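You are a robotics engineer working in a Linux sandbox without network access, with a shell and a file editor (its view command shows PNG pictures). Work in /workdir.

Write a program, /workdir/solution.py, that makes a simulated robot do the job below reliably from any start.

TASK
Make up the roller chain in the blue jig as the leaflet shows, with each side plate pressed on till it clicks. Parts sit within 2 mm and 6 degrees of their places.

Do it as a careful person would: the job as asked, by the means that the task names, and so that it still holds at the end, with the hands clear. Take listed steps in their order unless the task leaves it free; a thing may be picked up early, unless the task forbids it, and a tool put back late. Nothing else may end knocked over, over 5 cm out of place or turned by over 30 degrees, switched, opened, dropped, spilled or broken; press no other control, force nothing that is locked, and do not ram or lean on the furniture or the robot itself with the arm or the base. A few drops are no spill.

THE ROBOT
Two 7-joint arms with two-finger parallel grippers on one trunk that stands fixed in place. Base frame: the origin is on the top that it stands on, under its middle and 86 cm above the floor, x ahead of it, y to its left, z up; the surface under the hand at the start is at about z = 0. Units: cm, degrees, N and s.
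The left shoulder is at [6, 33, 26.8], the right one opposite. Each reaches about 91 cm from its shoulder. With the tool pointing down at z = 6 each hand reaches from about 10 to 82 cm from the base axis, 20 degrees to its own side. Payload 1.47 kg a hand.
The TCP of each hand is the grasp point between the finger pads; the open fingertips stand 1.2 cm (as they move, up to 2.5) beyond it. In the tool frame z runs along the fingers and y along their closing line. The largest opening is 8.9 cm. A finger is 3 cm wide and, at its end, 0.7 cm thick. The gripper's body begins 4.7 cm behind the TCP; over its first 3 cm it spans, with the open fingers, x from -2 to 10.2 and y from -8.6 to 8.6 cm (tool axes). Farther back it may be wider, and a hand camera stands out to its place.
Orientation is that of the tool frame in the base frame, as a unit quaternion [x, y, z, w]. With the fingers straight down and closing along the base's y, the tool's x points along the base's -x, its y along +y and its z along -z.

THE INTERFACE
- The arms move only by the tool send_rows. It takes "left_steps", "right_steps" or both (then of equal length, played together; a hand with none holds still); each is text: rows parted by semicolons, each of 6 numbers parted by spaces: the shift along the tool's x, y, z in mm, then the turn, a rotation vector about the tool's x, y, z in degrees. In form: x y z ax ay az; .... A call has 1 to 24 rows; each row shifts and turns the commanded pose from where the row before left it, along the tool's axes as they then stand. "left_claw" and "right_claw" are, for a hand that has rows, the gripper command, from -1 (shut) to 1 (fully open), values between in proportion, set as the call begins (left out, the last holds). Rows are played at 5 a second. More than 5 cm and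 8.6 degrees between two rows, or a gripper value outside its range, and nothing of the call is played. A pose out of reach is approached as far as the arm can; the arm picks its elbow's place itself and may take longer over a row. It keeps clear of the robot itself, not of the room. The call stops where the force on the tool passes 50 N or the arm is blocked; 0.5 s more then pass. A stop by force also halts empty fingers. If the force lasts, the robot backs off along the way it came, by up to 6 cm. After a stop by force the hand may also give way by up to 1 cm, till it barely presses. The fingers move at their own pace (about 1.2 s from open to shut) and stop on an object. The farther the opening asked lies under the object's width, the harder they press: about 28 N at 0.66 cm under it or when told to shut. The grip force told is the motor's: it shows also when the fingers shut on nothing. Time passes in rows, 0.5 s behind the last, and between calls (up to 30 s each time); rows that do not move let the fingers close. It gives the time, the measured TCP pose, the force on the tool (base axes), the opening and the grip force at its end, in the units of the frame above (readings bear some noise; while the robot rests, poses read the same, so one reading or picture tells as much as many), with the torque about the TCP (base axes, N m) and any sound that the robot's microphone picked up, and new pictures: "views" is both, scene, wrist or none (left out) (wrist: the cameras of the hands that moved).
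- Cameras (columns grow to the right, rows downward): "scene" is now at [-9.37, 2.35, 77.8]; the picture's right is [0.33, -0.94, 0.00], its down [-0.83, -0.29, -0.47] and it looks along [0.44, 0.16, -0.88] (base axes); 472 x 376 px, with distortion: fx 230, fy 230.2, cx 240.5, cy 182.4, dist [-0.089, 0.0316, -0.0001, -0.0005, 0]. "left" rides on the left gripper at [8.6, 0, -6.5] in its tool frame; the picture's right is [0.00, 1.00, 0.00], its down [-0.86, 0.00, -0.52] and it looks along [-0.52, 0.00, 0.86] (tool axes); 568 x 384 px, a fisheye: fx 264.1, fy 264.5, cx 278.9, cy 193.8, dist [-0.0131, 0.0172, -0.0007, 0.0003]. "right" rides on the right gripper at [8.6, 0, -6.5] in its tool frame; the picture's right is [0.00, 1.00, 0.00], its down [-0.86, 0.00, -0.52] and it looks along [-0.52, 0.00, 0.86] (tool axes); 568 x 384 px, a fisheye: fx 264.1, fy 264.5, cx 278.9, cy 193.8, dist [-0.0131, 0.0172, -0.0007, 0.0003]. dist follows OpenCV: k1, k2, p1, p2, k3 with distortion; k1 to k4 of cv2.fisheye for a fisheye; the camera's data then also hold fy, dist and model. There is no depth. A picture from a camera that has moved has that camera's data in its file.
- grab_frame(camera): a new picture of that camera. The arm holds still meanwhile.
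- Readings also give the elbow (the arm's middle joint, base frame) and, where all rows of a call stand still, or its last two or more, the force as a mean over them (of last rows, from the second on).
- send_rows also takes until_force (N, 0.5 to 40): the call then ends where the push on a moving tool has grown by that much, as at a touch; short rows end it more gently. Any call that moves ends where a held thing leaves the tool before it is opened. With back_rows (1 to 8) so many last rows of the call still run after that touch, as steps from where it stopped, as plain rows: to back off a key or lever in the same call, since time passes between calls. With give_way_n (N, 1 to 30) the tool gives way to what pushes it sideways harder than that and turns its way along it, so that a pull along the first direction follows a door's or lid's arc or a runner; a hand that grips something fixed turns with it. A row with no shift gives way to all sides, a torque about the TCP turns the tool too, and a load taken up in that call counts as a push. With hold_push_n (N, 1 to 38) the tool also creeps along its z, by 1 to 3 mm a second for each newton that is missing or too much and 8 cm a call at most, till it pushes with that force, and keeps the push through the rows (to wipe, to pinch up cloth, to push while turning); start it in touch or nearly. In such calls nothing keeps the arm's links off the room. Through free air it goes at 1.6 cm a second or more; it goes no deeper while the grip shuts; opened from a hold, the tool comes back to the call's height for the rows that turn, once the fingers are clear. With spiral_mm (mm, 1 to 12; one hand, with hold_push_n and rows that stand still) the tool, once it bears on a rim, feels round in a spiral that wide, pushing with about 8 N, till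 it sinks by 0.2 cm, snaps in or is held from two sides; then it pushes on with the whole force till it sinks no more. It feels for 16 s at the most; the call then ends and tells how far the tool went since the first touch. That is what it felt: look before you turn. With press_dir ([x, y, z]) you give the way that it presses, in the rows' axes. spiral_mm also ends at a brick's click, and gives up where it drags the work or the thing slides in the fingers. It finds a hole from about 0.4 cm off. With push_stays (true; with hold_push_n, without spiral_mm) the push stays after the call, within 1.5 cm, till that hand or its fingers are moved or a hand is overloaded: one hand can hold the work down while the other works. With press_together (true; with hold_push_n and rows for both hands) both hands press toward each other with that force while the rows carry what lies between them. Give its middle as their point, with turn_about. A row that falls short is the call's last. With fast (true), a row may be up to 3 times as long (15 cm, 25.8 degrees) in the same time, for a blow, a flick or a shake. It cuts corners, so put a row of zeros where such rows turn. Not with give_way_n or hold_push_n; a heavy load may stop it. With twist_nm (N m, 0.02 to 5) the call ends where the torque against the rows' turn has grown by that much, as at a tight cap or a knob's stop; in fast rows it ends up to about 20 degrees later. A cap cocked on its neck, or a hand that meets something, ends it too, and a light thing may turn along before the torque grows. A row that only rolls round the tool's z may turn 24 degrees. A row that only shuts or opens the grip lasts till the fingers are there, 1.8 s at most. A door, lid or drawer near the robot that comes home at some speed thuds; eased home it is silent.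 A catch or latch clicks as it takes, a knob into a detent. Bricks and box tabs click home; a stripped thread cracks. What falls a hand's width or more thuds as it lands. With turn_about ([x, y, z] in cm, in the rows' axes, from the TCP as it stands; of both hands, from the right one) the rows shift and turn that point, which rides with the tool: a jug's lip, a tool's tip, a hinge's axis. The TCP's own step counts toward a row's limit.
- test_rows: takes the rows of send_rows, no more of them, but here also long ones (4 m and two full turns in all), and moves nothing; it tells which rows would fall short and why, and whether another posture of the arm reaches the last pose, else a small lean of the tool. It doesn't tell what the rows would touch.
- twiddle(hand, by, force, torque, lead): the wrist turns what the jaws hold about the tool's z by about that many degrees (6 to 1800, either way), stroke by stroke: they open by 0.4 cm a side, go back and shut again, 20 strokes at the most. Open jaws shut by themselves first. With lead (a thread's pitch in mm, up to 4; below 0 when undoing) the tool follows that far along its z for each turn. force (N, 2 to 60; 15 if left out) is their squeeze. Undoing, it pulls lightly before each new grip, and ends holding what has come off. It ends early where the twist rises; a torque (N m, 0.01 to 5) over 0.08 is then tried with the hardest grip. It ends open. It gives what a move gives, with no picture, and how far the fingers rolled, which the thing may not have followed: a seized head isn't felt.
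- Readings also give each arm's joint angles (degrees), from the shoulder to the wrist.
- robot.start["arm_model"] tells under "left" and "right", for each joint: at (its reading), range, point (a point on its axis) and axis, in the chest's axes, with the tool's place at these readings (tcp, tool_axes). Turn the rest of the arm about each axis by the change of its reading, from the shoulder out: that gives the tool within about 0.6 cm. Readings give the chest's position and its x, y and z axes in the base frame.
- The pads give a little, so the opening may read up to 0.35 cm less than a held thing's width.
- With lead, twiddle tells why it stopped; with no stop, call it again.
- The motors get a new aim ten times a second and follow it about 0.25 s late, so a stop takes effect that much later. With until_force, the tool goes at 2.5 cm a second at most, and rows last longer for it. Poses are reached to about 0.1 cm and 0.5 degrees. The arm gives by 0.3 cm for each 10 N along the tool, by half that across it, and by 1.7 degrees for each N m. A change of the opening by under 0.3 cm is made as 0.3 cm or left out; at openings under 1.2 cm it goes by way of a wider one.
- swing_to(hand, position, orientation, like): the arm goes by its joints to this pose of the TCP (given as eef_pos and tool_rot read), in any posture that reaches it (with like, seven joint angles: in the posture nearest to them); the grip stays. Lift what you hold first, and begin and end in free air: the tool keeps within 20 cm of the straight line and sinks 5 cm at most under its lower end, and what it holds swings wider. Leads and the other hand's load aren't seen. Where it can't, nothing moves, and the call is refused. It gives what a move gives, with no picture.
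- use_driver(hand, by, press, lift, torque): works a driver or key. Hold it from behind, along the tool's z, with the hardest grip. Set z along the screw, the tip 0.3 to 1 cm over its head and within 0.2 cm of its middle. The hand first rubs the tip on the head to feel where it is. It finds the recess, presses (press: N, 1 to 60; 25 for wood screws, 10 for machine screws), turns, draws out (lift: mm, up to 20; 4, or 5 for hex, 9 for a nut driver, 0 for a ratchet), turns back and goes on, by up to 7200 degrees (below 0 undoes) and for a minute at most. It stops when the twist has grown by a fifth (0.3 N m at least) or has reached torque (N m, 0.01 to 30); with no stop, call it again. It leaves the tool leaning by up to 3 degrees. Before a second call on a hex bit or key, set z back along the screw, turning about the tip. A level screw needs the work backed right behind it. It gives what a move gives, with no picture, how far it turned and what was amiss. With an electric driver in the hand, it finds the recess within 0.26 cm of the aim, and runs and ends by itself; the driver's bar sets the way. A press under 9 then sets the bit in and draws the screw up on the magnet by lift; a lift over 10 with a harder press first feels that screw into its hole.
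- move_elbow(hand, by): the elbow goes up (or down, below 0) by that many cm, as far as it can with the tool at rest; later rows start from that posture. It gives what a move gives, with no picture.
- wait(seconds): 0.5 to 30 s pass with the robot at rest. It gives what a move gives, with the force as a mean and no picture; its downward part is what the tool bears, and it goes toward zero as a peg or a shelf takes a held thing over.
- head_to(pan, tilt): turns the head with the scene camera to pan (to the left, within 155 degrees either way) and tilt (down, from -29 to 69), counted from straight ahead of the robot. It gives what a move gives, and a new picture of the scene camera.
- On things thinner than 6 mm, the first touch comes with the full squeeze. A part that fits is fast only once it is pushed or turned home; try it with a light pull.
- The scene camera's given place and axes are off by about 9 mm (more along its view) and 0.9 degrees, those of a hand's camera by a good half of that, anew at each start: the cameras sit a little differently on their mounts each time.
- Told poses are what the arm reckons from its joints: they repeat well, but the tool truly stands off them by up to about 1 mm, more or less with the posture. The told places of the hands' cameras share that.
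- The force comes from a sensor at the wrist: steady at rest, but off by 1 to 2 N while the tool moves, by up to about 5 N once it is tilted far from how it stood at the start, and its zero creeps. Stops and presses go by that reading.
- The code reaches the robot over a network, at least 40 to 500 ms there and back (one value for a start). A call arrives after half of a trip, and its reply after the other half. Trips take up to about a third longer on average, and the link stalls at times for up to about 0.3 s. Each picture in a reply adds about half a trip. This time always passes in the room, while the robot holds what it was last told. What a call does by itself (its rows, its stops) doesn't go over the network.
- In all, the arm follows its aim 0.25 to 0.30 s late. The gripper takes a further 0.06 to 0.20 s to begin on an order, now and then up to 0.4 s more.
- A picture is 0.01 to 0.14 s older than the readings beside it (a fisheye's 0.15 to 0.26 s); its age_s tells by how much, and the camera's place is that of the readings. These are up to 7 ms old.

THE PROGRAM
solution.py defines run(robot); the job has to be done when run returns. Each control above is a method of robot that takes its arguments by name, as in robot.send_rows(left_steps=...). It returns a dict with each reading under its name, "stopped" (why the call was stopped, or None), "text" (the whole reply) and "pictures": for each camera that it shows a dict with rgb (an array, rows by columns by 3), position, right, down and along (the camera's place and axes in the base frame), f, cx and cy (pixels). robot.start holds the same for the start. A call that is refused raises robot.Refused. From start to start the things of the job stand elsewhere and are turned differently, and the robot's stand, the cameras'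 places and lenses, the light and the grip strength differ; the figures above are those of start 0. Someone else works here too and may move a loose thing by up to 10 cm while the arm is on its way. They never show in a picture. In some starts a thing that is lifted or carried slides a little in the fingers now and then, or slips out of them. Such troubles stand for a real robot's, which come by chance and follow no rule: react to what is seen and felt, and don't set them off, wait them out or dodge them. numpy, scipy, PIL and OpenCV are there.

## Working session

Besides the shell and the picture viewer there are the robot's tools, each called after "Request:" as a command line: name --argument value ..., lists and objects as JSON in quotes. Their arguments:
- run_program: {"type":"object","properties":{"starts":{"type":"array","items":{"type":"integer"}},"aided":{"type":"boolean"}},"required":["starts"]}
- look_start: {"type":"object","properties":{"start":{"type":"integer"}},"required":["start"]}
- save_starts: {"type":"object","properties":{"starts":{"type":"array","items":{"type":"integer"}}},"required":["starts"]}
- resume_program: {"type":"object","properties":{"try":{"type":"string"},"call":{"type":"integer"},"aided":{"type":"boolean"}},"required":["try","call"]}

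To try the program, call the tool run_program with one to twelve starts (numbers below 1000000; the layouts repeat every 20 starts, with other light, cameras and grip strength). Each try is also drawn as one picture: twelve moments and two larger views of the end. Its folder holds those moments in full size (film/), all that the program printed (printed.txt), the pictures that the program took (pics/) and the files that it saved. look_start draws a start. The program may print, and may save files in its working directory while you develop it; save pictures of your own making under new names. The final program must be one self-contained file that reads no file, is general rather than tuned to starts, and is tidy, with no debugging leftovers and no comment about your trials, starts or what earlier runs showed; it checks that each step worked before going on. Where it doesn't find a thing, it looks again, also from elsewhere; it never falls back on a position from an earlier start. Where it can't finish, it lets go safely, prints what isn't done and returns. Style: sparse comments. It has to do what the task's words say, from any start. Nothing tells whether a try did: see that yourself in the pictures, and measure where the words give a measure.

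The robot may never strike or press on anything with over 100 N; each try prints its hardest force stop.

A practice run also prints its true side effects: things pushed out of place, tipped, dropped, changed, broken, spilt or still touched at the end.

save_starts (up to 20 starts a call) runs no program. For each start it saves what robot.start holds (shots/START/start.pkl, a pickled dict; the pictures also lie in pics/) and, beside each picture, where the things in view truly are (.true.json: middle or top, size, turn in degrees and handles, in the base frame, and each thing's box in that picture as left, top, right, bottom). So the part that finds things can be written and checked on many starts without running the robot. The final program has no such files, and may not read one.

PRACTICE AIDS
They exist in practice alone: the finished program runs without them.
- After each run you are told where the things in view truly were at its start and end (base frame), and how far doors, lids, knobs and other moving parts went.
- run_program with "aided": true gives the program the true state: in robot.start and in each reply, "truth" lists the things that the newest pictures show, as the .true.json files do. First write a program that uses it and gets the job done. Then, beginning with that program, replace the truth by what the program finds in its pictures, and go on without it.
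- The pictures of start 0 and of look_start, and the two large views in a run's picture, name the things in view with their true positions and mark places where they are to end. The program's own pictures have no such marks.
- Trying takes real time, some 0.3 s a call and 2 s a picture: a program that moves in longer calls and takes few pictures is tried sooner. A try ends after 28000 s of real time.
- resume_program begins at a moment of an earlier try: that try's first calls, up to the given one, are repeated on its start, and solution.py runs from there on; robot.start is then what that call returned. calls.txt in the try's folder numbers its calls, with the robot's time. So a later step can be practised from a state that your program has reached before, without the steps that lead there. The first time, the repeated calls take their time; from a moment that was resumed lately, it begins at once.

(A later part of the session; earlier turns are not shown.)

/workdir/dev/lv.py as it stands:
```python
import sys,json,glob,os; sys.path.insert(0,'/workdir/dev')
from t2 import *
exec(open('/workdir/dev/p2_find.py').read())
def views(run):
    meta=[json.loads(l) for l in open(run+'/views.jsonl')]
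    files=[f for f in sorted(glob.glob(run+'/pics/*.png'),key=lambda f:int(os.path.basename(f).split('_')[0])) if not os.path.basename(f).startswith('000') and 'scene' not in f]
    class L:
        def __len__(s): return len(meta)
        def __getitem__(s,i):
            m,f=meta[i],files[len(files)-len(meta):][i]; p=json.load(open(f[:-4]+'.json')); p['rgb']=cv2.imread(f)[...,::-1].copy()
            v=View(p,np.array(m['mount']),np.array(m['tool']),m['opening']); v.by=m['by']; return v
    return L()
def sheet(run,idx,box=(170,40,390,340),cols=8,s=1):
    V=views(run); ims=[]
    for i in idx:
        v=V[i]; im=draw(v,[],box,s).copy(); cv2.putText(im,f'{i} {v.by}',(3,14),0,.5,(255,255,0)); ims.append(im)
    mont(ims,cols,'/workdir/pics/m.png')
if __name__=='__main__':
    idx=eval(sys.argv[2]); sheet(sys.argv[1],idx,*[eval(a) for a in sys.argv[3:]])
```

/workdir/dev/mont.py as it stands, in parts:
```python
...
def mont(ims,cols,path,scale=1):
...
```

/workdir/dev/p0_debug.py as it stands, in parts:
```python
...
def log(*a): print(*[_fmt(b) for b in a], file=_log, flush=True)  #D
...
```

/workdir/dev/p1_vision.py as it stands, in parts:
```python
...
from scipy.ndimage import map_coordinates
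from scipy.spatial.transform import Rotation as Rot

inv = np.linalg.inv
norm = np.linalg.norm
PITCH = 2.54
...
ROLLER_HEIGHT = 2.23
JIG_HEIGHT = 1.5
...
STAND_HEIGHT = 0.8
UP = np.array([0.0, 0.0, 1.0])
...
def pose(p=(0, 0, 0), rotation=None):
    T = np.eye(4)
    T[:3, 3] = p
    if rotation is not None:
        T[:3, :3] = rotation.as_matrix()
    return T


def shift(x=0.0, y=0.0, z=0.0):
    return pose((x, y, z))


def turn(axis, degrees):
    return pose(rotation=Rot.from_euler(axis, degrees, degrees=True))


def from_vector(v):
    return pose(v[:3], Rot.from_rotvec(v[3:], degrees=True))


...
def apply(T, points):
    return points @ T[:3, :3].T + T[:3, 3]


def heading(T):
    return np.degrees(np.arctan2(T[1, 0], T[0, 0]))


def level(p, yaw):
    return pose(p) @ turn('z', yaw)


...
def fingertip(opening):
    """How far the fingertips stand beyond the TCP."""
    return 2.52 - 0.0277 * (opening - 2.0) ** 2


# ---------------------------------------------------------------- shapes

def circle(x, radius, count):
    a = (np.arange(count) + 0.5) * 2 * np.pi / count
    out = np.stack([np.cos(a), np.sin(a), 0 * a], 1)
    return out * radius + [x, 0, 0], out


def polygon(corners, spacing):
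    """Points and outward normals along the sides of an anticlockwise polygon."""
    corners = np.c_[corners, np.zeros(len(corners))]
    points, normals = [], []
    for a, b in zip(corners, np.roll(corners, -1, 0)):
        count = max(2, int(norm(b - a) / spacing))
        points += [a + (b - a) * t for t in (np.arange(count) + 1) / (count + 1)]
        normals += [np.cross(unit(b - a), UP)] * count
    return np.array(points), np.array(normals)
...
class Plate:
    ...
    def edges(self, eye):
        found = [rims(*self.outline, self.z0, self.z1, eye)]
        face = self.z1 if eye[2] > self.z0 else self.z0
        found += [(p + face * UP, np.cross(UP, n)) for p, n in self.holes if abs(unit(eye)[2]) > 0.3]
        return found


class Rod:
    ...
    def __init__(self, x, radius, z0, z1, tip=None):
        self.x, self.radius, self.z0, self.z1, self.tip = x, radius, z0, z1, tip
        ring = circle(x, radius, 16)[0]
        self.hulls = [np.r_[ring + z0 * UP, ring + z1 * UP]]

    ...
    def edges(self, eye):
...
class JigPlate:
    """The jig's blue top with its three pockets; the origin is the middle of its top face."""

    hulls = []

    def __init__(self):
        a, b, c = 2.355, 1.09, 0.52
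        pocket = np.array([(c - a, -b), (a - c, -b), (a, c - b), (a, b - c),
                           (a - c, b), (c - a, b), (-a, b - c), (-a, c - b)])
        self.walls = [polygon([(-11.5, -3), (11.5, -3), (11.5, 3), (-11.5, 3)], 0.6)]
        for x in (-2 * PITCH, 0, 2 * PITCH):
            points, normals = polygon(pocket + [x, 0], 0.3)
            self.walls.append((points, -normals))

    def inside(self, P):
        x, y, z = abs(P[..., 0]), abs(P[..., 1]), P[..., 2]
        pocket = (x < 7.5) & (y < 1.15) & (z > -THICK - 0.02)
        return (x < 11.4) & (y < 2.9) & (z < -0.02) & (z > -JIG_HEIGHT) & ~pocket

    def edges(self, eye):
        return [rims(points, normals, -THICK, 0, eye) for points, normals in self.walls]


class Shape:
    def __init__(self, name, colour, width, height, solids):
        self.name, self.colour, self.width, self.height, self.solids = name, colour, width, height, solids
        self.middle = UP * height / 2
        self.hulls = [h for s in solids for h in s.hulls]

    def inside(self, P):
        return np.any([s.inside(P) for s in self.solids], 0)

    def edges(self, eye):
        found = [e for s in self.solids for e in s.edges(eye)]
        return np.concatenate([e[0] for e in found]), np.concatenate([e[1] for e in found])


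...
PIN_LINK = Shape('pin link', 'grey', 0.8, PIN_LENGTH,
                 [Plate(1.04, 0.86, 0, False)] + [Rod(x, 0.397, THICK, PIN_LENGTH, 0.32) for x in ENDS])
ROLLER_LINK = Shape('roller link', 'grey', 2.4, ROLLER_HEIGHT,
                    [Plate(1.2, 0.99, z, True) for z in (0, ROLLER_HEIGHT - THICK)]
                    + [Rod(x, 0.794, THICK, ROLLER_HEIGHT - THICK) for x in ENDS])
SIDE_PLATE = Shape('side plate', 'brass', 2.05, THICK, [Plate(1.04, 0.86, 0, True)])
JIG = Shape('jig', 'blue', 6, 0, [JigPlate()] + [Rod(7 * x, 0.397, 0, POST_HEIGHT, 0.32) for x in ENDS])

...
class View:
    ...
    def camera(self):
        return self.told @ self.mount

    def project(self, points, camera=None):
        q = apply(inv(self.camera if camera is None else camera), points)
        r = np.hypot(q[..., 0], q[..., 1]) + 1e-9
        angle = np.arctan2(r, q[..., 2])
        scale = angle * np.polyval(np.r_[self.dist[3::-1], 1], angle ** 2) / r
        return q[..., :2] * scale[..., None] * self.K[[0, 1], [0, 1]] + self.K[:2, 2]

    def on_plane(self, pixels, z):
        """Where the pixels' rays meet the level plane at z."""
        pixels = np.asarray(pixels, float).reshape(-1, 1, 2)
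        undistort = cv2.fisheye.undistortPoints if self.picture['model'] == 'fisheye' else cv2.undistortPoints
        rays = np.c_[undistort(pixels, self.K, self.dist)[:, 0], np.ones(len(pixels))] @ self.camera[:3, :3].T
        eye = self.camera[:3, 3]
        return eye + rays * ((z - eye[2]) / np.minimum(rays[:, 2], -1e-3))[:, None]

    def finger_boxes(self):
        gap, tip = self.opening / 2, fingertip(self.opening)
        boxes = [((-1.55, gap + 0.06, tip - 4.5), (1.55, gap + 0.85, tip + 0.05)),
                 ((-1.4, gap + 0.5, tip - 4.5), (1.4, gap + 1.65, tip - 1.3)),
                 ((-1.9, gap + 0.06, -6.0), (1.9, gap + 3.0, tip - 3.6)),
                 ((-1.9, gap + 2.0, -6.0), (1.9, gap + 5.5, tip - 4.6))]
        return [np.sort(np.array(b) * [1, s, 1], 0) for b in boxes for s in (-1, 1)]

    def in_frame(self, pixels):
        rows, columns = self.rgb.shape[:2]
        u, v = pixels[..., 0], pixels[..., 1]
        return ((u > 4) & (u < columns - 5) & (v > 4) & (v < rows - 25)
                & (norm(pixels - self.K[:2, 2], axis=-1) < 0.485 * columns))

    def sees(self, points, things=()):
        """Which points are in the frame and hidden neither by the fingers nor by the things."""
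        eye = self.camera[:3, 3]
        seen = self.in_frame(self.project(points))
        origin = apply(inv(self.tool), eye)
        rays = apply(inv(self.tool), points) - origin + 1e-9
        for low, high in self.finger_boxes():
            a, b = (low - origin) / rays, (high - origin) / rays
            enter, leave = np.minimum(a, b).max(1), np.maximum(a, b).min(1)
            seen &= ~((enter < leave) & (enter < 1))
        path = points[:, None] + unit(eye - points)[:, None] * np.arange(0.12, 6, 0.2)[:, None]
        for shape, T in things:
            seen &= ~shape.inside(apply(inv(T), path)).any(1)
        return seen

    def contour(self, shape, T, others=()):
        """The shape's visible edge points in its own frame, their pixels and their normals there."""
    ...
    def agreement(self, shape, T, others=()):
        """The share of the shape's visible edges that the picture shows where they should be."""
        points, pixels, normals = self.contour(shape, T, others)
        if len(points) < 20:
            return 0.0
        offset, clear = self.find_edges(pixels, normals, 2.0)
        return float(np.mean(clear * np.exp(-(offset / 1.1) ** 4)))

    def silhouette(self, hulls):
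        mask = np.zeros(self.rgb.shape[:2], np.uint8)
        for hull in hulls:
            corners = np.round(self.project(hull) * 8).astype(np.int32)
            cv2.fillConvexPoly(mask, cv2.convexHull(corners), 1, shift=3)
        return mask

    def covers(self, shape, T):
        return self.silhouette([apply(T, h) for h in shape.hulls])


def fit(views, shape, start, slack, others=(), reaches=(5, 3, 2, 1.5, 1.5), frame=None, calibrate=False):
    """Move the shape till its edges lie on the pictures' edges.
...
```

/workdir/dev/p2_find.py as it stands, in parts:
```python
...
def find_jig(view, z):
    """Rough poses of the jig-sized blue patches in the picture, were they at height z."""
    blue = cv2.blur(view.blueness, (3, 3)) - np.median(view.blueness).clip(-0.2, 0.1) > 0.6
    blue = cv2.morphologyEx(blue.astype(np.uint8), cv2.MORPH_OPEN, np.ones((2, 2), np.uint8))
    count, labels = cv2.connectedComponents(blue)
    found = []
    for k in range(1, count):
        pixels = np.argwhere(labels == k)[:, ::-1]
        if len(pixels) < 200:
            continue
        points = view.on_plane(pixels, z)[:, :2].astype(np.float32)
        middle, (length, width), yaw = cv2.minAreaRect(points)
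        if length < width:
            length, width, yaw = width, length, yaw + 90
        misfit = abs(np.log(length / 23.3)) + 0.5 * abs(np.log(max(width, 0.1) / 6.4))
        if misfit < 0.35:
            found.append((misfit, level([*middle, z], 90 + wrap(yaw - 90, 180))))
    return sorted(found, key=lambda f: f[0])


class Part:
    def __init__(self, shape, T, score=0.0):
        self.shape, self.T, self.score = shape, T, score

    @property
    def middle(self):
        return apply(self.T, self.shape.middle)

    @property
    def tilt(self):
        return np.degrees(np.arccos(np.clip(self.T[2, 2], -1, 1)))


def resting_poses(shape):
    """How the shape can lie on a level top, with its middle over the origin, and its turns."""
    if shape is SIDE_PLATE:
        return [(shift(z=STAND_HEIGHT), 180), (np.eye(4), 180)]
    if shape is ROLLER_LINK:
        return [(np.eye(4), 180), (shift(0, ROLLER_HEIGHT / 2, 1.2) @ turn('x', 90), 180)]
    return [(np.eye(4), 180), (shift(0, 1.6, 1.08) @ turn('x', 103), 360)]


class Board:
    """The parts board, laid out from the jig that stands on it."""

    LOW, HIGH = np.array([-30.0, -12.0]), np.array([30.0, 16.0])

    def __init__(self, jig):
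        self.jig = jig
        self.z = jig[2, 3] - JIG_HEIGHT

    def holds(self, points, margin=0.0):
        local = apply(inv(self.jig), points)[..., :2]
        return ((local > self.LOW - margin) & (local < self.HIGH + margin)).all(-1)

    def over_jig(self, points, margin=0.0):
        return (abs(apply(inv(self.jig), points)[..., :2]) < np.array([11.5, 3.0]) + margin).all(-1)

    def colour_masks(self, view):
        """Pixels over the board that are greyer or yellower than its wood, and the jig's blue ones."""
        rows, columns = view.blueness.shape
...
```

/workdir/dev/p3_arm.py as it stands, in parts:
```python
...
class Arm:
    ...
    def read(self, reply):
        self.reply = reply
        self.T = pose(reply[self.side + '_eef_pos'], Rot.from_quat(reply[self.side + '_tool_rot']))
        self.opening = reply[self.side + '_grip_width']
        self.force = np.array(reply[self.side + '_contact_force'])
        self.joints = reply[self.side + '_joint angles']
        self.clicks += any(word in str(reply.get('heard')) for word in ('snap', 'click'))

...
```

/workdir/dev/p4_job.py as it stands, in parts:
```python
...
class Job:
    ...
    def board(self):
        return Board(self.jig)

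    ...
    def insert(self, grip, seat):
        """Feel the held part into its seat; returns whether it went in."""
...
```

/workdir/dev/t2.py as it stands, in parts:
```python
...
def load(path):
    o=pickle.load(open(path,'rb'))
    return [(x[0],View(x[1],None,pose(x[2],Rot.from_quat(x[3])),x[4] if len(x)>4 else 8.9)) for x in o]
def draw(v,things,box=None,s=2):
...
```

View /workdir/pics/m.png

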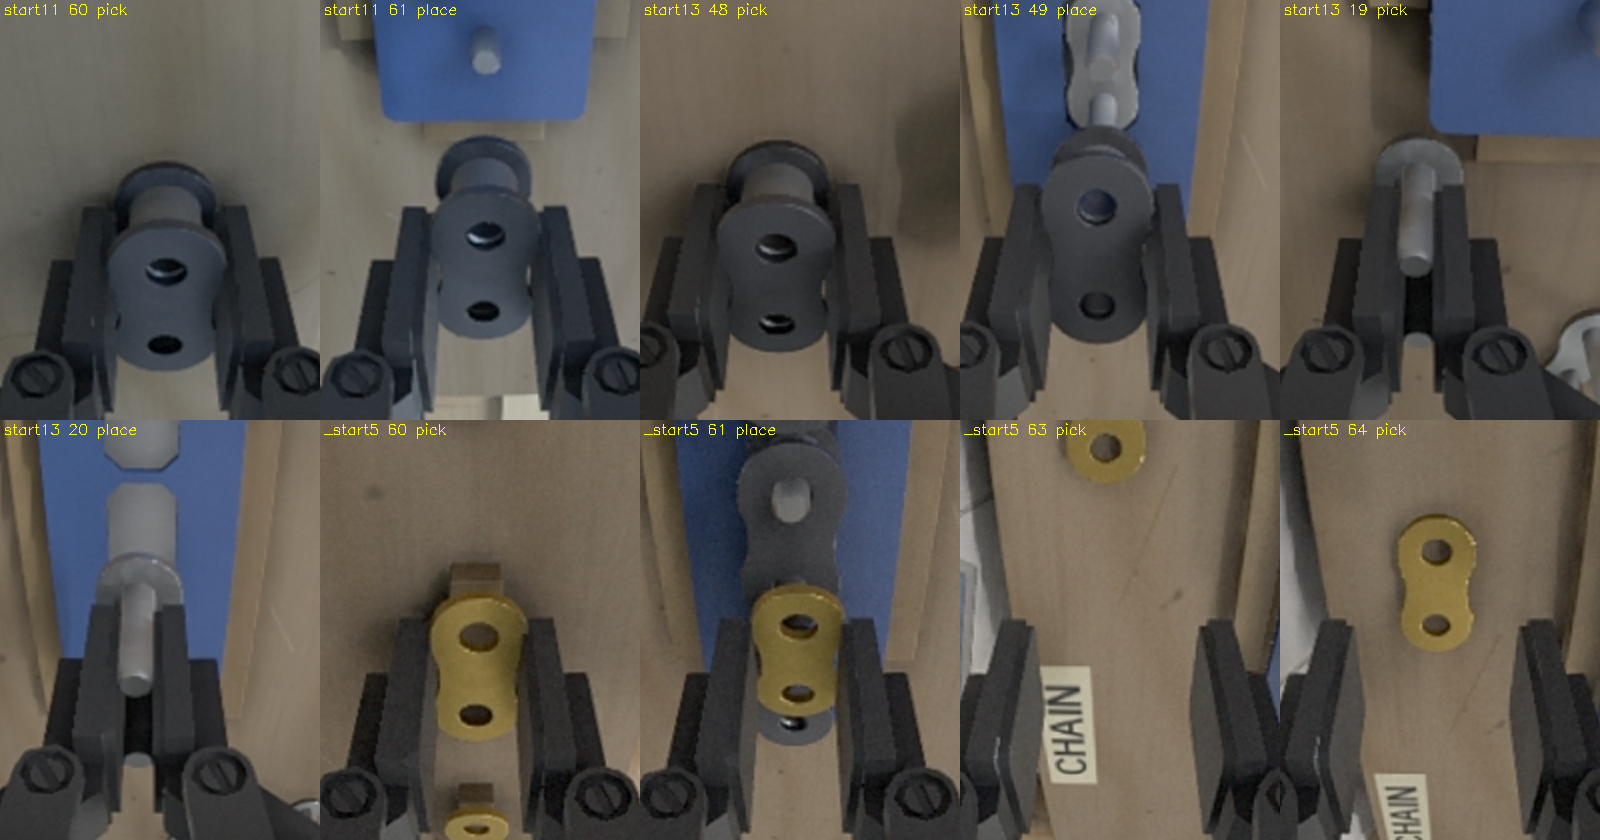

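```bash
cd /workdir && python3 - <<'E'
import glob,re,numpy as np
np.set_printoptions(precision=2,suppress=True,linewidth=150)
num=lambda l:[float(a) for a in re.findall(r'-?\d+\.\d+',l)]
D={}
for r in sorted(glob.glob('runs/009_*')):
    if r.endswith('t7'): continue
    L=open(r+'/log.txt').read().split('\n')
    for i,l in enumerate(L):
        if l.startswith('placed'): v=num(l); D.setdefault('placed '+l.split()[1],[]).append([(v[0]+1.27)%2.54-1.27,v[1],v[2],v[6]])
        if l.startswith('part'): v=num(l); D.setdefault('part '+l.split()[1],[]).append(v[-2:])
        if l.startswith('jig'): v=num(l); D.setdefault('jig',[]).append(v)
        if l.startswith('PRESS'): v=num(l); D.setdefault('press',[]).append(v+[int(l.split()[-1])])
        if l.startswith('touch'): D.setdefault('touch',[]).append(num(l))
        if l=='gone':
            S=[x for x in L[:i] if x.startswith('SURVEY')][-1]; N=[x for x in L[i:] if x.startswith('SURVEY')][0]; print(r,'\n ',S[:330],'\n ',N[:330])
for k,v in D.items(): print(k,len(v)); print(np.percentile(np.array(v),[0,50,100],axis=0))
E
grep -h -E "^(INSERT|SPIRAL)" runs/009_start1[245]/log.txt | cut -c1-60 | awk '{printf "%s | ", $0; if (NR%3==0) print ""}' | sed 's/INSERT //g;s/ link//g'
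```

```text
runs/009_start14 
  SURVEY [r [25.3, -1.1] 84 0 0.90] [r [43.3, 1.0] 86 0 0.89] [r [37.3, -1.0] 95 0 0.89] [r [31.3, 1.0] 92 0 0.89] [s [25.4, 13.4] 90 0 0.92] [s [25.4, 21.3] 89 0 0.94] [p [40.8, 41.0] 93 0 0.82] [p [33.8, 42.2] 84 0 0.88] [p [26.8, 41.0] 93 0 0.85] [s [25.4, 29.4] 89 0 0.97] 
  SURVEY [p [45.0, 46.4] 91 0 0.80] [p [33.8, 42.2] 84 0 0.87] [p [26.8, 41.0] 93 0 0.87] [s [25.5, 29.3] 89 0 0.97] [s [25.4, 21.4] 89 0 0.93] [r [25.3, -1.0] 84 0 0.90] [r [43.3, 1.0] 86 0 0.92] [r [37.3, -1.0] 95 0 0.90] [r [31.3, 1.0] 92 0 0.92] [s [25.3, 13.4] 90 0 0.92]
runs/009_start8 
  SURVEY [p [35.8, 45.9] 93 0 0.77] [p [21.8, 46.0] 93 0 0.87] [p [28.8, 47.2] 83 0 0.87] [s [20.5, 34.4] 90 0 0.97] [s [20.4, 17.5] 89 0 0.96] [s [20.4, 26.4] 89 0 0.95] [r [20.3, 4.0] 84 0 0.89] [r [38.3, 6.0] 87 0 0.88] [r [32.3, 4.0] 94 0 0.87] [r [26.3, 6.0] 92 0 0.90] 
  SURVEY [r [20.3, 4.0] 84 0 0.88] [r [32.3, 4.0] 94 0 0.90] [r [39.7, 11.5] 89 0 0.91] [s [20.4, 17.5] 89 0 0.95] [s [20.4, 26.4] 89 0 0.95] [s [20.4, 34.4] 90 0 0.95]
part pin 35
[[0.74 0.74]
 [0.81 0.83]
 [0.89 0.89]]
jig 108
[[-0.14 -0.07 -0.05 -0.07 -0.15 -0.25  0.57  0.48]
 [ 0.    0.    0.   -0.    0.    0.    0.8   0.73]
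 [ 0.1   0.07  0.05  0.05  0.14  0.29  1.    1.  ]]
placed p 33
[[-0.08 -0.07 -0.38  0.65]
 [ 0.01  0.   -0.34  0.81]
 [ 0.13  0.13 -0.22  0.92]]
part roller 51
[[0.85 0.78]
 [0.92 0.91]
 [0.97 0.95]]
placed r 44
[[-0.07 -0.11 -0.1   0.66]
 [ 0.   -0.03 -0.05  0.78]
 [ 0.14  0.03  0.    0.89]]
part side 37
[[0.87 0.8 ]
 [0.94 0.84]
 [0.96 0.96]]
placed s 31
[[-0.15 -0.11  2.25  0.72]
 [-0.01 -0.05  2.3   0.81]
 [ 0.1   0.06  2.33  0.85]]
touch 31
[[-0.04 -0.06  0.12]
 [ 0.03  0.    0.18]
 [ 0.09  0.06  0.3 ]]
press 31
[[-0.06 -0.08 -0.04 -5.5  -4.2  15.9   1.  ]
 [ 0.04 -0.02  0.03 -4.    1.3  21.5   1.  ]
 [ 0.1   0.09  0.16 -0.8   3.5  30.5   1.  ]]
pin 0 0 [0.00 -0.04 -0.03] [0.00 0.50 0.50] | pin 0 0 [0.01 -0.03 -0.32] [-0.20 0.20 0.70] | SPIRAL [-0.05 0.05 -0.02] [0.10 0.50 0.60] | 
pin 0 0 [0.06 0.09 -0.35] [-0.40 0.20 0.50] | SPIRAL [-0.02 -0.20 -0.03] [6.60 -1.30 3.30] | roller 0 0 [-0.03 -0.03 -1.39] [0.10 0.20 -0.30] | 
SPIRAL [-0.00 -0.04 0.02] [-5.00 2.20 7.10] | roller 0 0 [0.02 -0.03 -0.00] [-0.40 0.50 0.80] | roller 0 0 [0.04 -0.08 -2.91] [0.00 0.00 0.10] | 
roller 0 0 [0.01 -0.01 0.04] [-0.10 0.10 0.30] | roller 0 0 [-0.07 -0.01 -1.35] [0.10 0.20 -0.30] | SPIRAL [-0.04 -0.06 0.03] [-2.40 2.20 6.90] | 
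side plate 0 0 [-0.02 0.00 -0.11] [-0.40 0.10 0.70] | side plate 0 0 [0.05 -0.00 -0.21] [-0.40 0.30 1.10] | side plate 0 0 [0.01 -0.02 -0.15] [0.10 -0.10 1.50] | 
pin 0 0 [0.00 -0.03 -0.29] [-0.10 -0.10 0.40] | SPIRAL [0.05 0.11 0.01] [-0.40 -0.40 0.60] | pin 0 0 [0.04 -0.05 -0.29] [-0.40 0.10 0.50] | 
SPIRAL [-0.45 -0.63 -0.30] [-0.90 1.20 4.40] | pin 0 0 [-0.01 -0.07 -0.29] [-0.30 0.40 0.60] | SPIRAL [-0.18 0.01 0.05] [-0.40 -0.10 0.60] | 
pin 0 0 [0.04 0.03 0.00] [-0.30 0.10 0.60] | roller 0 0 [-0.01 0.02 0.03] [-0.20 0.10 0.50] | roller 0 0 [0.05 -0.07 -2.94] [-0.30 0.00 0.40] | 
roller 0 0 [0.01 -0.06 -2.93] [-0.10 -0.20 0.40] | roller -1 0 [0.02 0.03 -0.00] [-0.10 0.00 0.40] | roller 0 0 [-0.05 0.01 0.06] [-0.40 0.20 0.50] | 
roller 0 0 [-0.04 0.03 0.03] [-0.40 -0.10 0.60] | side plate 0 0 [0.01 -0.05 -0.23] [-0.10 0.40 0.60] | side plate 0 0 [0.05 -0.00 -0.27] [-0.40 -0.10 0.60] | 
side plate 0 0 [-0.02 0.01 -0.22] [-0.30 -0.20 0.70] | pin 0 0 [-0.04 -0.10 -0.29] [-0.10 0.10 1.30] | SPIRAL [-0.03 0.08 0.05] [0.10 0.30 1.10] | 
pin 0 0 [-0.01 0.06 -0.27] [0.00 0.00 0.70] | SPIRAL [-0.07 -0.05 0.05] [0.40 0.20 0.80] | pin 0 0 [-0.02 0.02 -0.02] [0.00 0.30 0.80] | 
roller 0 0 [-0.02 0.00 0.03] [-0.60 0.30 1.40] | roller 0 0 [0.03 -0.04 0.02] [-0.30 -0.10 1.00] | roller 0 0 [0.04 -0.05 0.01] [0.00 -0.30 0.90] | 
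roller 0 0 [-0.07 -0.03 0.03] [-0.80 0.40 1.30] | side plate 0 0 [0.00 -0.00 -0.21] [-0.20 0.30 1.50] | side plate 0 0 [0.07 0.02 -0.62] [-0.20 -0.30 0.70] | 
side plate 0 0 [0.05 0.01 -0.62] [-0.50 0.20 0.90] | side plate -1 0 [0.03 -0.01 -0.24] [-0.30 -0.30 0.90] | side plate 0 0 [-0.03 0.00 -0.43] [0.00 -0.30 0.20] | 
side plate 0 0 [-0.01 0.02 -0.45] [0.10 -0.20 -0.10] | side plate -1 0 [0.03 -0.02 -0.17] [-0.30 -0.80 1.60] | 
```

```bash
cd /workdir && python3 - <<'E'
import glob,re,numpy as np
np.set_printoptions(precision=2,suppress=True,linewidth=150)
num=lambda l:[float(a) for a in re.findall(r'-?\d+\.\d+',l)]
D={}
for r in sorted(glob.glob('runs/009_*')):
    L=open(r+'/log.txt').read().split('\n')
    for i,l in enumerate(L):
        if l.startswith('INSERT'):
            w=l.split(); k=w[1][0]; ring=.06 if k=='p' else .1; off=np.array([int(w[3])*ring,-int(w[4])*ring]); v=num(l)
            ok=-v[2]<(.16 if k=='p' else .4); D.setdefault((k,ok),[]).append(off+v[:2])
        if l.startswith('SPIRAL'):
            v=num(l)
            if -v[2]<.16: D.setdefault((k,'spiral'),[]).append(off+v[:2]+0.015*0)
for k,v in sorted(D.items(),key=str):
    v=np.array(v); print(k,len(v),'mean',v.mean(0),'sd',v.std(0),'x',np.percentile(v[:,0],[0,25,50,75,100]),'|y|',np.percentile(abs(v[:,1]),[25,50,75,100]))
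E
cat > dev/t5.py <<'E'
import sys; sys.path.insert(0,'/workdir/dev')
from lv import *
V=views('runs/009_start9'); jig=from_vector(np.array([36.29,21.04,4.78,0,0,90.06])); ims=[]
def box(v,im,x0,x1,y0,y1,z,s,b):
    P=np.array([[x0,y0,z],[x1,y0,z],[x1,y1,z],[x0,y1,z],[x0,y0,z]]); P=np.concatenate([np.linspace(a,c,12) for a,c in zip(P,P[1:])])
    for u in v.project(apply(jig,P)): cv2.circle(im,tuple(np.round((u+.5-b[:2])*s).astype(int)),1,(255,0,0),-1)
for i in (5,len(V)-1):
    v=V[i]; v.mount=V[9].mount; b=np.array([30,20,540,340]); im=draw(v,[],tuple(b),2).copy()
    for a in [(-9,9,3.1,4.3),(-9,9,-4.3,-3.1),(11.6,12.8,-2,2),(-12.8,-11.6,-2,2)]: box(v,im,*a,-0.7,2,b)
    for x in (-8.5,0,8.5): box(v,im,x-2,x+2,10,11,-0.7,2,b)
    ims.append(im)
mont(ims,2,'pics/m.png')
E
rm -f pics/m.png; python3 dev/t5.py
```

```text
('p', 'spiral') 17 mean [-0.05  0.01] sd [0.07 0.09] x [-0.21 -0.07 -0.05 -0.02  0.09] |y| [0.02 0.08 0.11 0.2 ]
('p', False) 18 mean [-0.   -0.01] sd [0.03 0.05] x [-0.06 -0.02 -0.01  0.01  0.06] |y| [0.03 0.04 0.06 0.1 ]
('p', True) 16 mean [-0.  0.] sd [0.02 0.03] x [-0.05 -0.01  0.    0.01  0.05] |y| [0.01 0.03 0.04 0.05]
('r', 'spiral') 5 mean [-0.08 -0.02] sd [0.07 0.03] x [-0.21 -0.12 -0.05 -0.04  0.  ] |y| [0.03 0.04 0.04 0.06]
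('r', False) 13 mean [ 0.   -0.04] sd [0.05 0.04] x [-0.09 -0.03  0.01  0.04  0.06] |y| [0.03 0.04 0.06 0.11]
('r', True) 38 mean [-0.01 -0.02] sd [0.03 0.03] x [-0.08 -0.04 -0.01  0.01  0.04] |y| [0.01 0.03 0.04 0.08]
('s', False) 6 mean [0.02 0.01] sd [0.05 0.03] x [-0.05 -0.03  0.02  0.07  0.1 ] |y| [0.01 0.02 0.03 0.05]
('s', True) 31 mean [-0.01 -0.01] sd [0.03 0.03] x [-0.07 -0.03 -0.01  0.01  0.06] |y| [0.01 0.02 0.03 0.07]
```

View /workdir/pics/m.png

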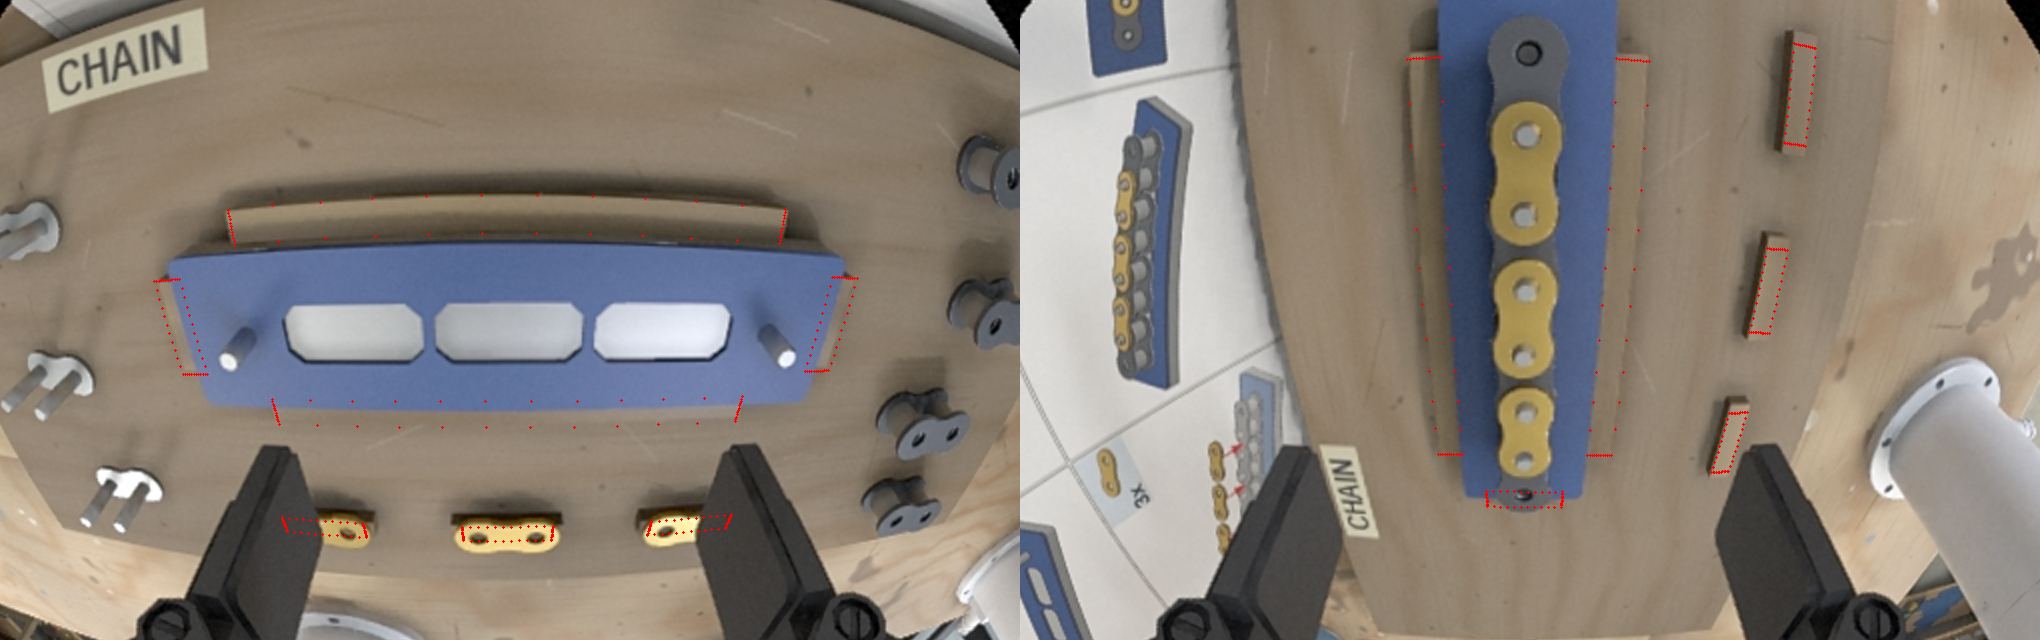

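```bash
cd /workdir && python3 -c "
import json
for t in json.load(open('shots/9/pics/000_scene.true.json'))['things']:
    if any(k in t['name'] for k in ('leaflet','board','can','jig','plywood')): print(t)" | cut -c1-260; cat dev/t2.py; grep -n "swing_to\|head_to" -r dev/*.py runs/00*/calls.txt | head -3; head -3 runs/009_start9/calls.txt | cut -c1-200
```

```text
{'name': 'chain leaflet', 'centre': [58.0, 18.0, 13.0], 'size': [42.0, 20.2, 26.0], 'yaw': -90.0, 'tilt': 0, 'foot_top_z': [0.0, 26.0], 'box': [204, 73, 313, 162]}
import sys,pickle,time; sys.path.insert(0,'dev')
exec(open('dev/p1_vision.py').read()); from mont import mont
np.set_printoptions(precision=3,suppress=True,linewidth=200)
def load(path):
    o=pickle.load(open(path,'rb'))
    return [(x[0],View(x[1],None,pose(x[2],Rot.from_quat(x[3])),x[4] if len(x)>4 else 8.9)) for x in o]
def draw(v,things,box=None,s=2):
    im=cv2.resize(np.clip((v.rgb/255)**0.7*255,0,255).astype(np.uint8),None,fx=s,fy=s,interpolation=cv2.INTER_CUBIC)
    for k,(sh,T) in enumerate(things):
        p,px,n=v.contour(sh,T,things[:k]+things[k+1:])
        if len(p)==0: continue
        o,c=v.find_edges(px,n,2)
        for q,oo,cc in zip(px,o,c): cv2.circle(im,tuple(np.round((q+.5)*s-.5).astype(int)),1,(0,255,0) if abs(oo)<.8 and cc>.5 else (255,0,0),-1)
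    if box: im=im[box[1]*s:box[3]*s,box[0]*s:box[2]*s]
    return im
if __name__=='__main__':
    V=[v for n,v in load('runs/003_start8/out.pkl') if n[0]=='j']
    t=time.time(); J=fit(V,JIG,level([31.3,26,4.6],90),[2,2,1,0,0,3],reaches=(12,12,8,5,3,2,1.5,1.5),calibrate=True); print(time.time()-t)
    print(to_vector(J),to_vector(V[0].mount))
    for v in V:
        T=fit([v],JIG,J,[.2,.2,.2,.3,.3,.3],reaches=(2,1.5,1.5)); print(round(v.agreement(JIG,J),2),round(v.agreement(JIG,T),2),v.noise,to_vector(inv(J)@T))
    A=load('runs/004_start4/out.pkl')
    V=[A[i][1] for i in (9,10,11,15,17)]
    J=fit(V,JIG,level([36.3,21,4.76],90),[.02,.02,.02,0,0,.1],reaches=(12,12,8,5,3,2,1.5,1.5),calibrate=True); M=V[0].mount; print(to_vector(J),to_vector(M))
    for n,v in A: v.mount=M
    ims=[]
    for i,sh,p,y in [(5,PIN_LINK,[40.8,41,3.26],94),(6,PIN_LINK,[40.8,41,3.26],94),(7,PIN_LINK,[40.8,41,3.26],94),(12,ROLLER_LINK,[37.3,-1,3.26],95),(13,ROLLER_LINK,[37.3,-1,3.26],95),(23,SIDE_PLATE,[25.8,21,4.06],90),(24,SIDE_PLATE,[25.8,21,4.06],90)]:
        v=A[i][1]
        T=fit([v],sh,level(p,y),[.5,.5,0,0,0,5]); T2=fit([v],sh,T,[.5,.5,.5,0,5,5],reaches=(2,1.5,1.5))
        print(A[i][0],sh.name,to_vector(T),round(v.agreement(sh,T),2),to_vector(inv(T)@T2))
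        ims.append(draw(v,[(sh,T)],(215,140,345,325),3))
    ims.append(cv2.resize(draw(A[9][1],[(JIG,J)],(150,14,410,384),3),None,fx=.5,fy=.5,interpolation=cv2.INTER_AREA))
    mont(ims,4,'pics/m.png')
1 5.5 s send_rows
2 10.9 s send_rows
3 13.5 s send_rows
```

```bash
cd /workdir && cp -r dev dev_v1 && python3 - <<'E'
s=open('dev/p1_vision.py').read()
s=s.replace("from scipy.spatial.transform","from scipy.spatial import cKDTree\nfrom scipy.spatial.transform")
s=s.replace('''    return 2.52 - 0.0277 * (opening - 2.0) ** 2
''','''    return 2.52 - 0.0277 * (opening - 2.0) ** 2


def finger_boxes(opening):
    """Low and high corners of the boxes that the finger on the tool's +y side fills."""
    gap, tip = opening / 2, fingertip(opening)
    return np.array([((-1.55, gap + 0.06, tip - 4.5), (1.55, gap + 0.85, tip + 0.05)),
                     ((-1.4, gap + 0.5, tip - 4.5), (1.4, gap + 1.65, tip - 1.3)),
                     ((-1.9, gap + 0.06, -6.0), (1.9, gap + 3.0, tip - 3.6)),
                     ((-1.9, gap + 2.0, -6.0), (1.9, gap + 5.5, tip - 4.6))])


def grid(*axes):
    return np.stack(np.meshgrid(*axes), -1).reshape(-1, len(axes)).astype(float)


def span(low, high, step):
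    return np.linspace(low, high, int(np.ceil((high - low) / step)) + 1)
''')
a=s.index("    def finger_boxes(self)"); b=s.index("    def in_frame")
s=s[:a]+s[b:]
s=s.replace('''        for low, high in self.finger_boxes():
''','''        boxes = finger_boxes(self.opening)
        for low, high in np.r_[boxes, boxes * [1, -1, 1]]:
''')
s=s.replace("np.r_[ring + z0 * UP, ring + z1 * UP]]","np.concatenate([ring + z * UP for z in span(z0, z1, 0.5)])]")
s=s.replace('''    hulls = []

    def __init__(self):''','''    def __init__(self):''')
s=s.replace('''        for x in (-2 * PITCH, 0, 2 * PITCH):
            points, normals = polygon(pocket + [x, 0], 0.3)
            self.walls.append((points, -normals))
''','''        self.hulls = []
        for x in (-2 * PITCH, 0, 2 * PITCH):
            points, normals = polygon(pocket + [x, 0], 0.3)
            self.walls.append((points, -normals))
            self.hulls.append(points)
''')
s=s.replace('''        self.hulls = [h for s in solids for h in s.hulls]
''','''        self.hulls = [h for s in solids for h in s.hulls]
        self.points = np.concatenate(self.hulls)
''')
s=s.replace('''def level(p, yaw):''','''def tilt(T):
    return np.degrees(np.arccos(np.clip(T[2, 2], -1, 1)))


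def level(p, yaw):''')
open('dev/p1_vision.py','w').write(s)

s=open('dev/p2_find.py').read()
head=s[:s.index("class Part:")]
head=head.replace('"""Rough poses of the jig-sized blue patches in the picture, were they at height z."""','"""Misfits and rough poses of the jig-sized blue patches in the picture, were they at height z."""')
s=head+'''class Part:
    def __init__(self, shape, T, score=0.0):
        self.shape, self.T, self.score = shape, T, score

    @property
    def middle(self):
        return apply(self.T, self.shape.middle)


class Board:
    """The parts board, laid out from the jig that stands on it."""

    LOW, HIGH = np.array([-30.0, -11.5]), np.array([30.0, 15.5])

    def __init__(self, jig):
        self.jig = jig
        self.z = jig[2, 3] - JIG_HEIGHT

    def holds(self, points, margin=0.0):
        """Which points are over the board, or within margin of its three open sides."""
        local = apply(inv(self.jig), points)[..., :2]
        return ((local > self.LOW - [margin, 0]) & (local < self.HIGH + margin)).all(-1)

    def over_jig(self, points):
        return (abs(apply(inv(self.jig), points)[..., :2]) < [11.5, 3.0]).all(-1)

    def fixtures(self):
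        """Points on the jig, its cleats and the plates' stands."""
        low = STAND_HEIGHT - JIG_HEIGHT
        blocks = [(0, 0, 11.5, 3, 0), (0, 0, 9, 4.3, low), (0, 0, 12.8, 2, low)]
        blocks += [(x, 10.5, 2.4, 0.45, low) for x in (-8.5, 0, 8.5)]
        return apply(self.jig, np.concatenate([grid(x + span(-a, a, 0.5), y + span(-b, b, 0.5), z)
                                               for x, y, a, b, z in blocks]))

    def surroundings(self):
        """Points on the board, on the bench round it and on the leaflet that leans behind it."""
        ground = apply(self.jig, grid(span(-42, 42, 0.7), span(self.LOW[1], 28, 0.7), -JIG_HEIGHT))
        ground[~self.holds(ground, 0.3), 2] = 0.0
        leaflet = grid(span(-26, 22, 0.7), self.LOW[1], span(0, 26, 0.7))
        leaflet[:, 1] -= 0.39 * leaflet[:, 2]
        return np.r_[ground, apply(self.jig, leaflet - UP * self.jig[2, 3])]

    def coloured(self, view, colour, margin=-0.3):
        """Pixels over the board that are greyer, or yellower, than its wood."""
        rows, columns = view.blueness.shape
        pixels = np.stack(np.meshgrid(np.arange(0, columns, 4), np.arange(0, rows, 4)), -1) + 1.5
        ground = view.on_plane(pixels, self.z)
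        near = view.sees(ground) & (norm(ground - view.camera[:3, 3], axis=1) < 36)
        wood, shown = (cv2.resize((near & self.holds(ground, m)).reshape(pixels.shape[:2]).astype(np.uint8),
                                  (columns, rows), interpolation=cv2.INTER_NEAREST) > 0 for m in (-0.3, margin))
        if not wood.any():
            return wood
        tint = cv2.GaussianBlur(view.blueness, (0, 0), 1.0)
        tint = tint - np.percentile(tint[wood], 40)
        return shown & ((tint > 0.22) & (tint < 1.0) if colour == 'grey' else tint < -0.3)

    def jig_mask(self, view):
        corners = grid((0, 1.5), (-3.1, 3.1), (-JIG_HEIGHT, 0))
        blocks = [corners + [x, 0, 0] for x in np.linspace(-11.6, 10.1, 16)]
        chain = [(corners + [x, 0, JIG_HEIGHT]) * [1, 0.42, 2] for x in np.linspace(-10.2, 8.7, 14)]
        return view.silhouette([apply(self.jig, b) for b in blocks + chain]) > 0

    def unexplained(self, view, colour, things):
        """Pixels of the colour, on or near the board, that none of the things accounts for."""
        hulls = [apply(T, h) for shape, T in things if shape.colour == colour for h in shape.hulls]
        known = cv2.dilate(view.silhouette(hulls), np.ones((5, 5), np.uint8)) > 0
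        return opened(self.coloured(view, colour, 8.0) & ~known, 4)


def opened(mask, size):
    return cv2.morphologyEx(mask.astype(np.uint8), cv2.MORPH_OPEN, np.ones((size, size), np.uint8))


def patches(view, mask, z):
    """The mask's patches as (area in square cm, place at height z, pixels), the largest first."""
    count, labels, stats, middles = cv2.connectedComponentsWithStats(mask)
    places = view.on_plane(middles[1:], z) if count > 1 else np.zeros((0, 3))
    areas = stats[1:, cv2.CC_STAT_AREA] * (norm(places - view.camera[:3, 3], axis=1) / view.K[0, 0]) ** 2
    return [(areas[k], places[k], labels == k + 1) for k in np.argsort(-areas) if areas[k] > 1.2]


def edge_field(view, blur, known):
    """Edge direction as a doubled angle, its length saturating with contrast, bar the known things' edges."""
    slopes = [cv2.Sobel(c, cv2.CV_32F, 1, 0) + 1j * cv2.Sobel(c, cv2.CV_32F, 0, 1) for c in view.channels]
    field = sum(s * s for s in slopes)
    field = field / (abs(field) + (8 * view.noise) ** 2)
    spent = np.zeros(field.shape, np.uint8)
    for shape, T in known:
        for pixel in view.contour(shape, T, known)[1]:
            cv2.circle(spent, tuple(int(v) for v in np.round(pixel)), 2, 1, -1)
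    field[spent > 0] = 0
    return cv2.GaussianBlur(field.real, (0, 0), blur) + 1j * cv2.GaussianBlur(field.imag, (0, 0), blur)


def search(views, masks, shape, guesses, shifts, blur, known=()):
    """The guesses, each moved by the shift that best lays it on the pictures' edges and masks, best first."""
    middle = apply(guesses[0], shape.middle)
    fields = [edge_field(v, max(0.8, blur * v.K[0, 0] / norm(middle - v.camera[:3, 3])), known) for v in views]
    moves = [np.round(v.project(middle + shifts) - v.project(middle)).astype(int) for v in views]
    body = shape.middle + 0.8 * (shape.points[::len(shape.points) // 30] - shape.middle)

    def sample(image, at, move):
        at = np.clip(np.round(at).astype(int)[None] + move[:, None], 0, np.array(image.shape[::-1]) - 1)
        return image[at[..., 1], at[..., 0]]

    found = []
    for T in guesses:
        score = np.zeros(len(shifts))
        for view, mask, field, move in zip(views, masks, fields, moves):
            _, outline, normals = view.contour(shape, T)
            if len(outline) >= 30:
                along = (normals[:, 0] - 1j * normals[:, 1]) ** 2
                score += (sample(field, outline[::2], move) * along[::2]).real.mean(1)
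                score += 0.3 * sample(mask, view.project(apply(T, body)), move).mean(1)
        found.append((score.max(), pose(shifts[score.argmax()]) @ T))
    return [T for _, T in sorted(found, key=lambda f: -f[0])]


def settle(views, shape, T, slack=(0.5, 0.5, 0.0, 0.0, 0.0, 8.0), **more):
    """Like fit, but with the slack along and about level axes under the shape."""
    return fit(views, shape, T, slack, frame=level(apply(T, shape.middle), heading(T)), **more)


def resting_poses(shape):
    """How the shape can lie on the board, with its middle over the origin, and how far it can be turned."""
    if shape is SIDE_PLATE:
        return [(shift(z=STAND_HEIGHT), 180), (np.eye(4), 180)]
    if shape is ROLLER_LINK:
        return [(np.eye(4), 180), (shift(0, ROLLER_HEIGHT / 2, 1.2) @ turn('x', 90), 180)]
    return [(np.eye(4), 180), (shift(0, 1.6, 1.08) @ turn('x', 103), 360)]


def explain(view, mask, patch, shapes, z):
    """The part, resting at height z, that best accounts for one coloured patch of the picture."""
    middle = np.argwhere(patch)[:, ::-1].mean(0)
    shifts = grid(span(-2.1, 2.1, 0.1), span(-2.1, 2.1, 0.1), 0)
    best = None
    for shape in shapes:
        for rest, turns in resting_poses(shape):
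            place = view.on_plane(middle, z + apply(rest, shape.middle)[2])[0] * [1, 1, 0] + z * UP
            guesses = [level(place, yaw) @ rest for yaw in range(0, turns, 10)]
            for T in search([view], [mask], shape, guesses, shifts, 0.07)[:2]:
                T = settle([view], shape, T, reaches=(4, 3, 2, 1.5))
                cover = view.covers(shape, T) > 0
                if (cover & patch).sum() <= 0.3 * min(cover.sum(), patch.sum()):
                    continue
                score = view.agreement(shape, T) * min(1.0, 0.4 + 1.5 * mask[cover].mean())
                if best is None or score > best.score:
                    best = Part(shape, T, score)
    return best


def find_parts(view, board, shapes, within=True):
    """The parts of these shapes, all of one colour, that stand upright on the board beside the jig."""
    mask = board.coloured(view, shapes[0].colour) & ~board.jig_mask(view) & within
    left, found = opened(mask, 2), []
    for _ in range(14):
        for area, place, patch in patches(view, left, board.z + 1)[:1]:
            if area > 16:
                pixels = np.argwhere(patch)
                far = norm(pixels - pixels[norm(pixels - pixels.mean(0), axis=1).argmax()], axis=1)
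                patch[tuple(pixels[far > 4.5 * view.K[0, 0] / norm(place - view.camera[:3, 3])].T)] = False
            part = explain(view, mask, patch, shapes, board.z)
            if part is not None and part.score > 0.55:
                found.append(part)
                patch = cv2.dilate(view.covers(part.shape, part.T), np.ones((7, 7), np.uint8)) > 0
            left[patch] = 0
    return [part for part in found if tilt(part.T) < 10]


def find_askew(views, board, shape, place, known):
    """The part near place, however it lies, from views on several sides; None if there is none."""
    fresh = [board.unexplained(view, shape.colour, known) for view in views]
    masks = [0.5 * mask + 0.5 * board.coloured(view, shape.colour, 8.0) for view, mask in zip(views, fresh)]
    spots = place + grid(span(-3, 3, 0.3), span(-3, 3, 0.3), span(-3, 3, 0.3))
    votes = sum(map_coordinates(cv2.blur(mask * 1.0, (15, 15)), view.project(spots).T[::-1], order=0)
                for view, mask in zip(views, fresh))
    if votes.max() < 0.3 * len(views):
        return None
    place = spots[votes > 0.8 * votes.max()].mean(0)
    guesses = [pose(place, Rot.from_euler('xyz', angles, degrees=True)) @ pose(-shape.middle) for angles in
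               grid(range(-80, 280 if shape is PIN_LINK else 100, 20), range(-40, 41, 20), range(0, 180, 15))]
    shifts = grid(*[span(-1.5, 1.5, 0.25)] * 3)
    parts = []
    for T in search(views, masks, shape, guesses, shifts, 0.15, known)[:16]:
        T = fit(views, shape, T, [0.5, 0.5, 0.5, 15, 15, 10], known, reaches=(7, 5, 4, 3, 2, 1.5))
        new = np.mean([mask[view.covers(shape, T) > 0].mean() for view, mask in zip(views, fresh)])
        if shape is not PIN_LINK and T[2, 2] < 0:
            T = T @ shift(z=shape.height) @ turn('x', 180)
        parts.append(Part(shape, T, np.mean([v.agreement(shape, T, known) for v in views]) * min(1.0, 4 * new)))
    best = max(parts, key=lambda part: part.score)
    log('askew', shape.name, inv(board.jig) @ pose(best.middle), 'tilt', tilt(best.T), 'up', best.T[:3, 2], 'scores', sorted([p.score for p in parts])[::-3], 'T', best.T)  #D
    return best if best.score > 0.45 else None
'''
open('dev/p2_find.py','w').write(s)
s=open('dev/p1_vision.py').read()
s=s.replace("JIG = Shape('jig', 'blue', 6, 0,","JIG = Shape('jig', 'grey', 6, 0,")
s=s.replace('''class Shape:
''','''class Shape:
    """Solids that make one thing; its hulls outline what of it has the colour."""

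''')
open('dev/p1_vision.py','w').write(s)
E
cat > dev/t6.py <<'E'
import sys,re,time; sys.path.insert(0,'/workdir/dev')
from lv import *
def log(*a): print(*a)
for run in sorted(glob.glob('/workdir/runs/009_*'))[::2]:
    V=views(run); l=[x for x in open(run+'/log.txt') if x.startswith('CALIB')][0]; jig=from_vector(np.array([float(a) for a in re.findall(r'-?\d+\.\d+',l)[:6]])); B=Board(jig); t=time.time(); out=[]
    for i in (7,8,9):
        v=V[i]; P=find_parts(v,B,[PIN_LINK,ROLLER_LINK])+find_parts(v,B,[SIDE_PLATE])
        out.append(' '.join('%s%d'%(p.shape.name[0],p.score*100) for p in P))
    print(run[-8:],round(time.time()-t,1),' | '.join(out))
E
python3 dev/t6.py
```

```text
9_start0 6.7 p84 p69 p87 s98 | s93 s94 s93 | r87 r89 r89 r89 s89
_start11 5.5 p90 p84 p86 s95 | s91 s94 s94 | r86 r87 r87 r90 s93
_start13 5.5 p77 p84 p85 s98 | s93 s95 s93 | r89 r86 r89 r91 s93
_start15 7.3 r88 r84 r87 r87 s91 | p60 s90 s93 s94 | p82 p87 p88 s97
9_start5 7.1 p76 p88 p85 s97 | p55 s92 s94 s92 | r86 r86 r88 r87 s90
9_start8 5.3 p76 p87 p86 s97 | s96 s94 s94 | r89 r87 r86 r90 s92
```

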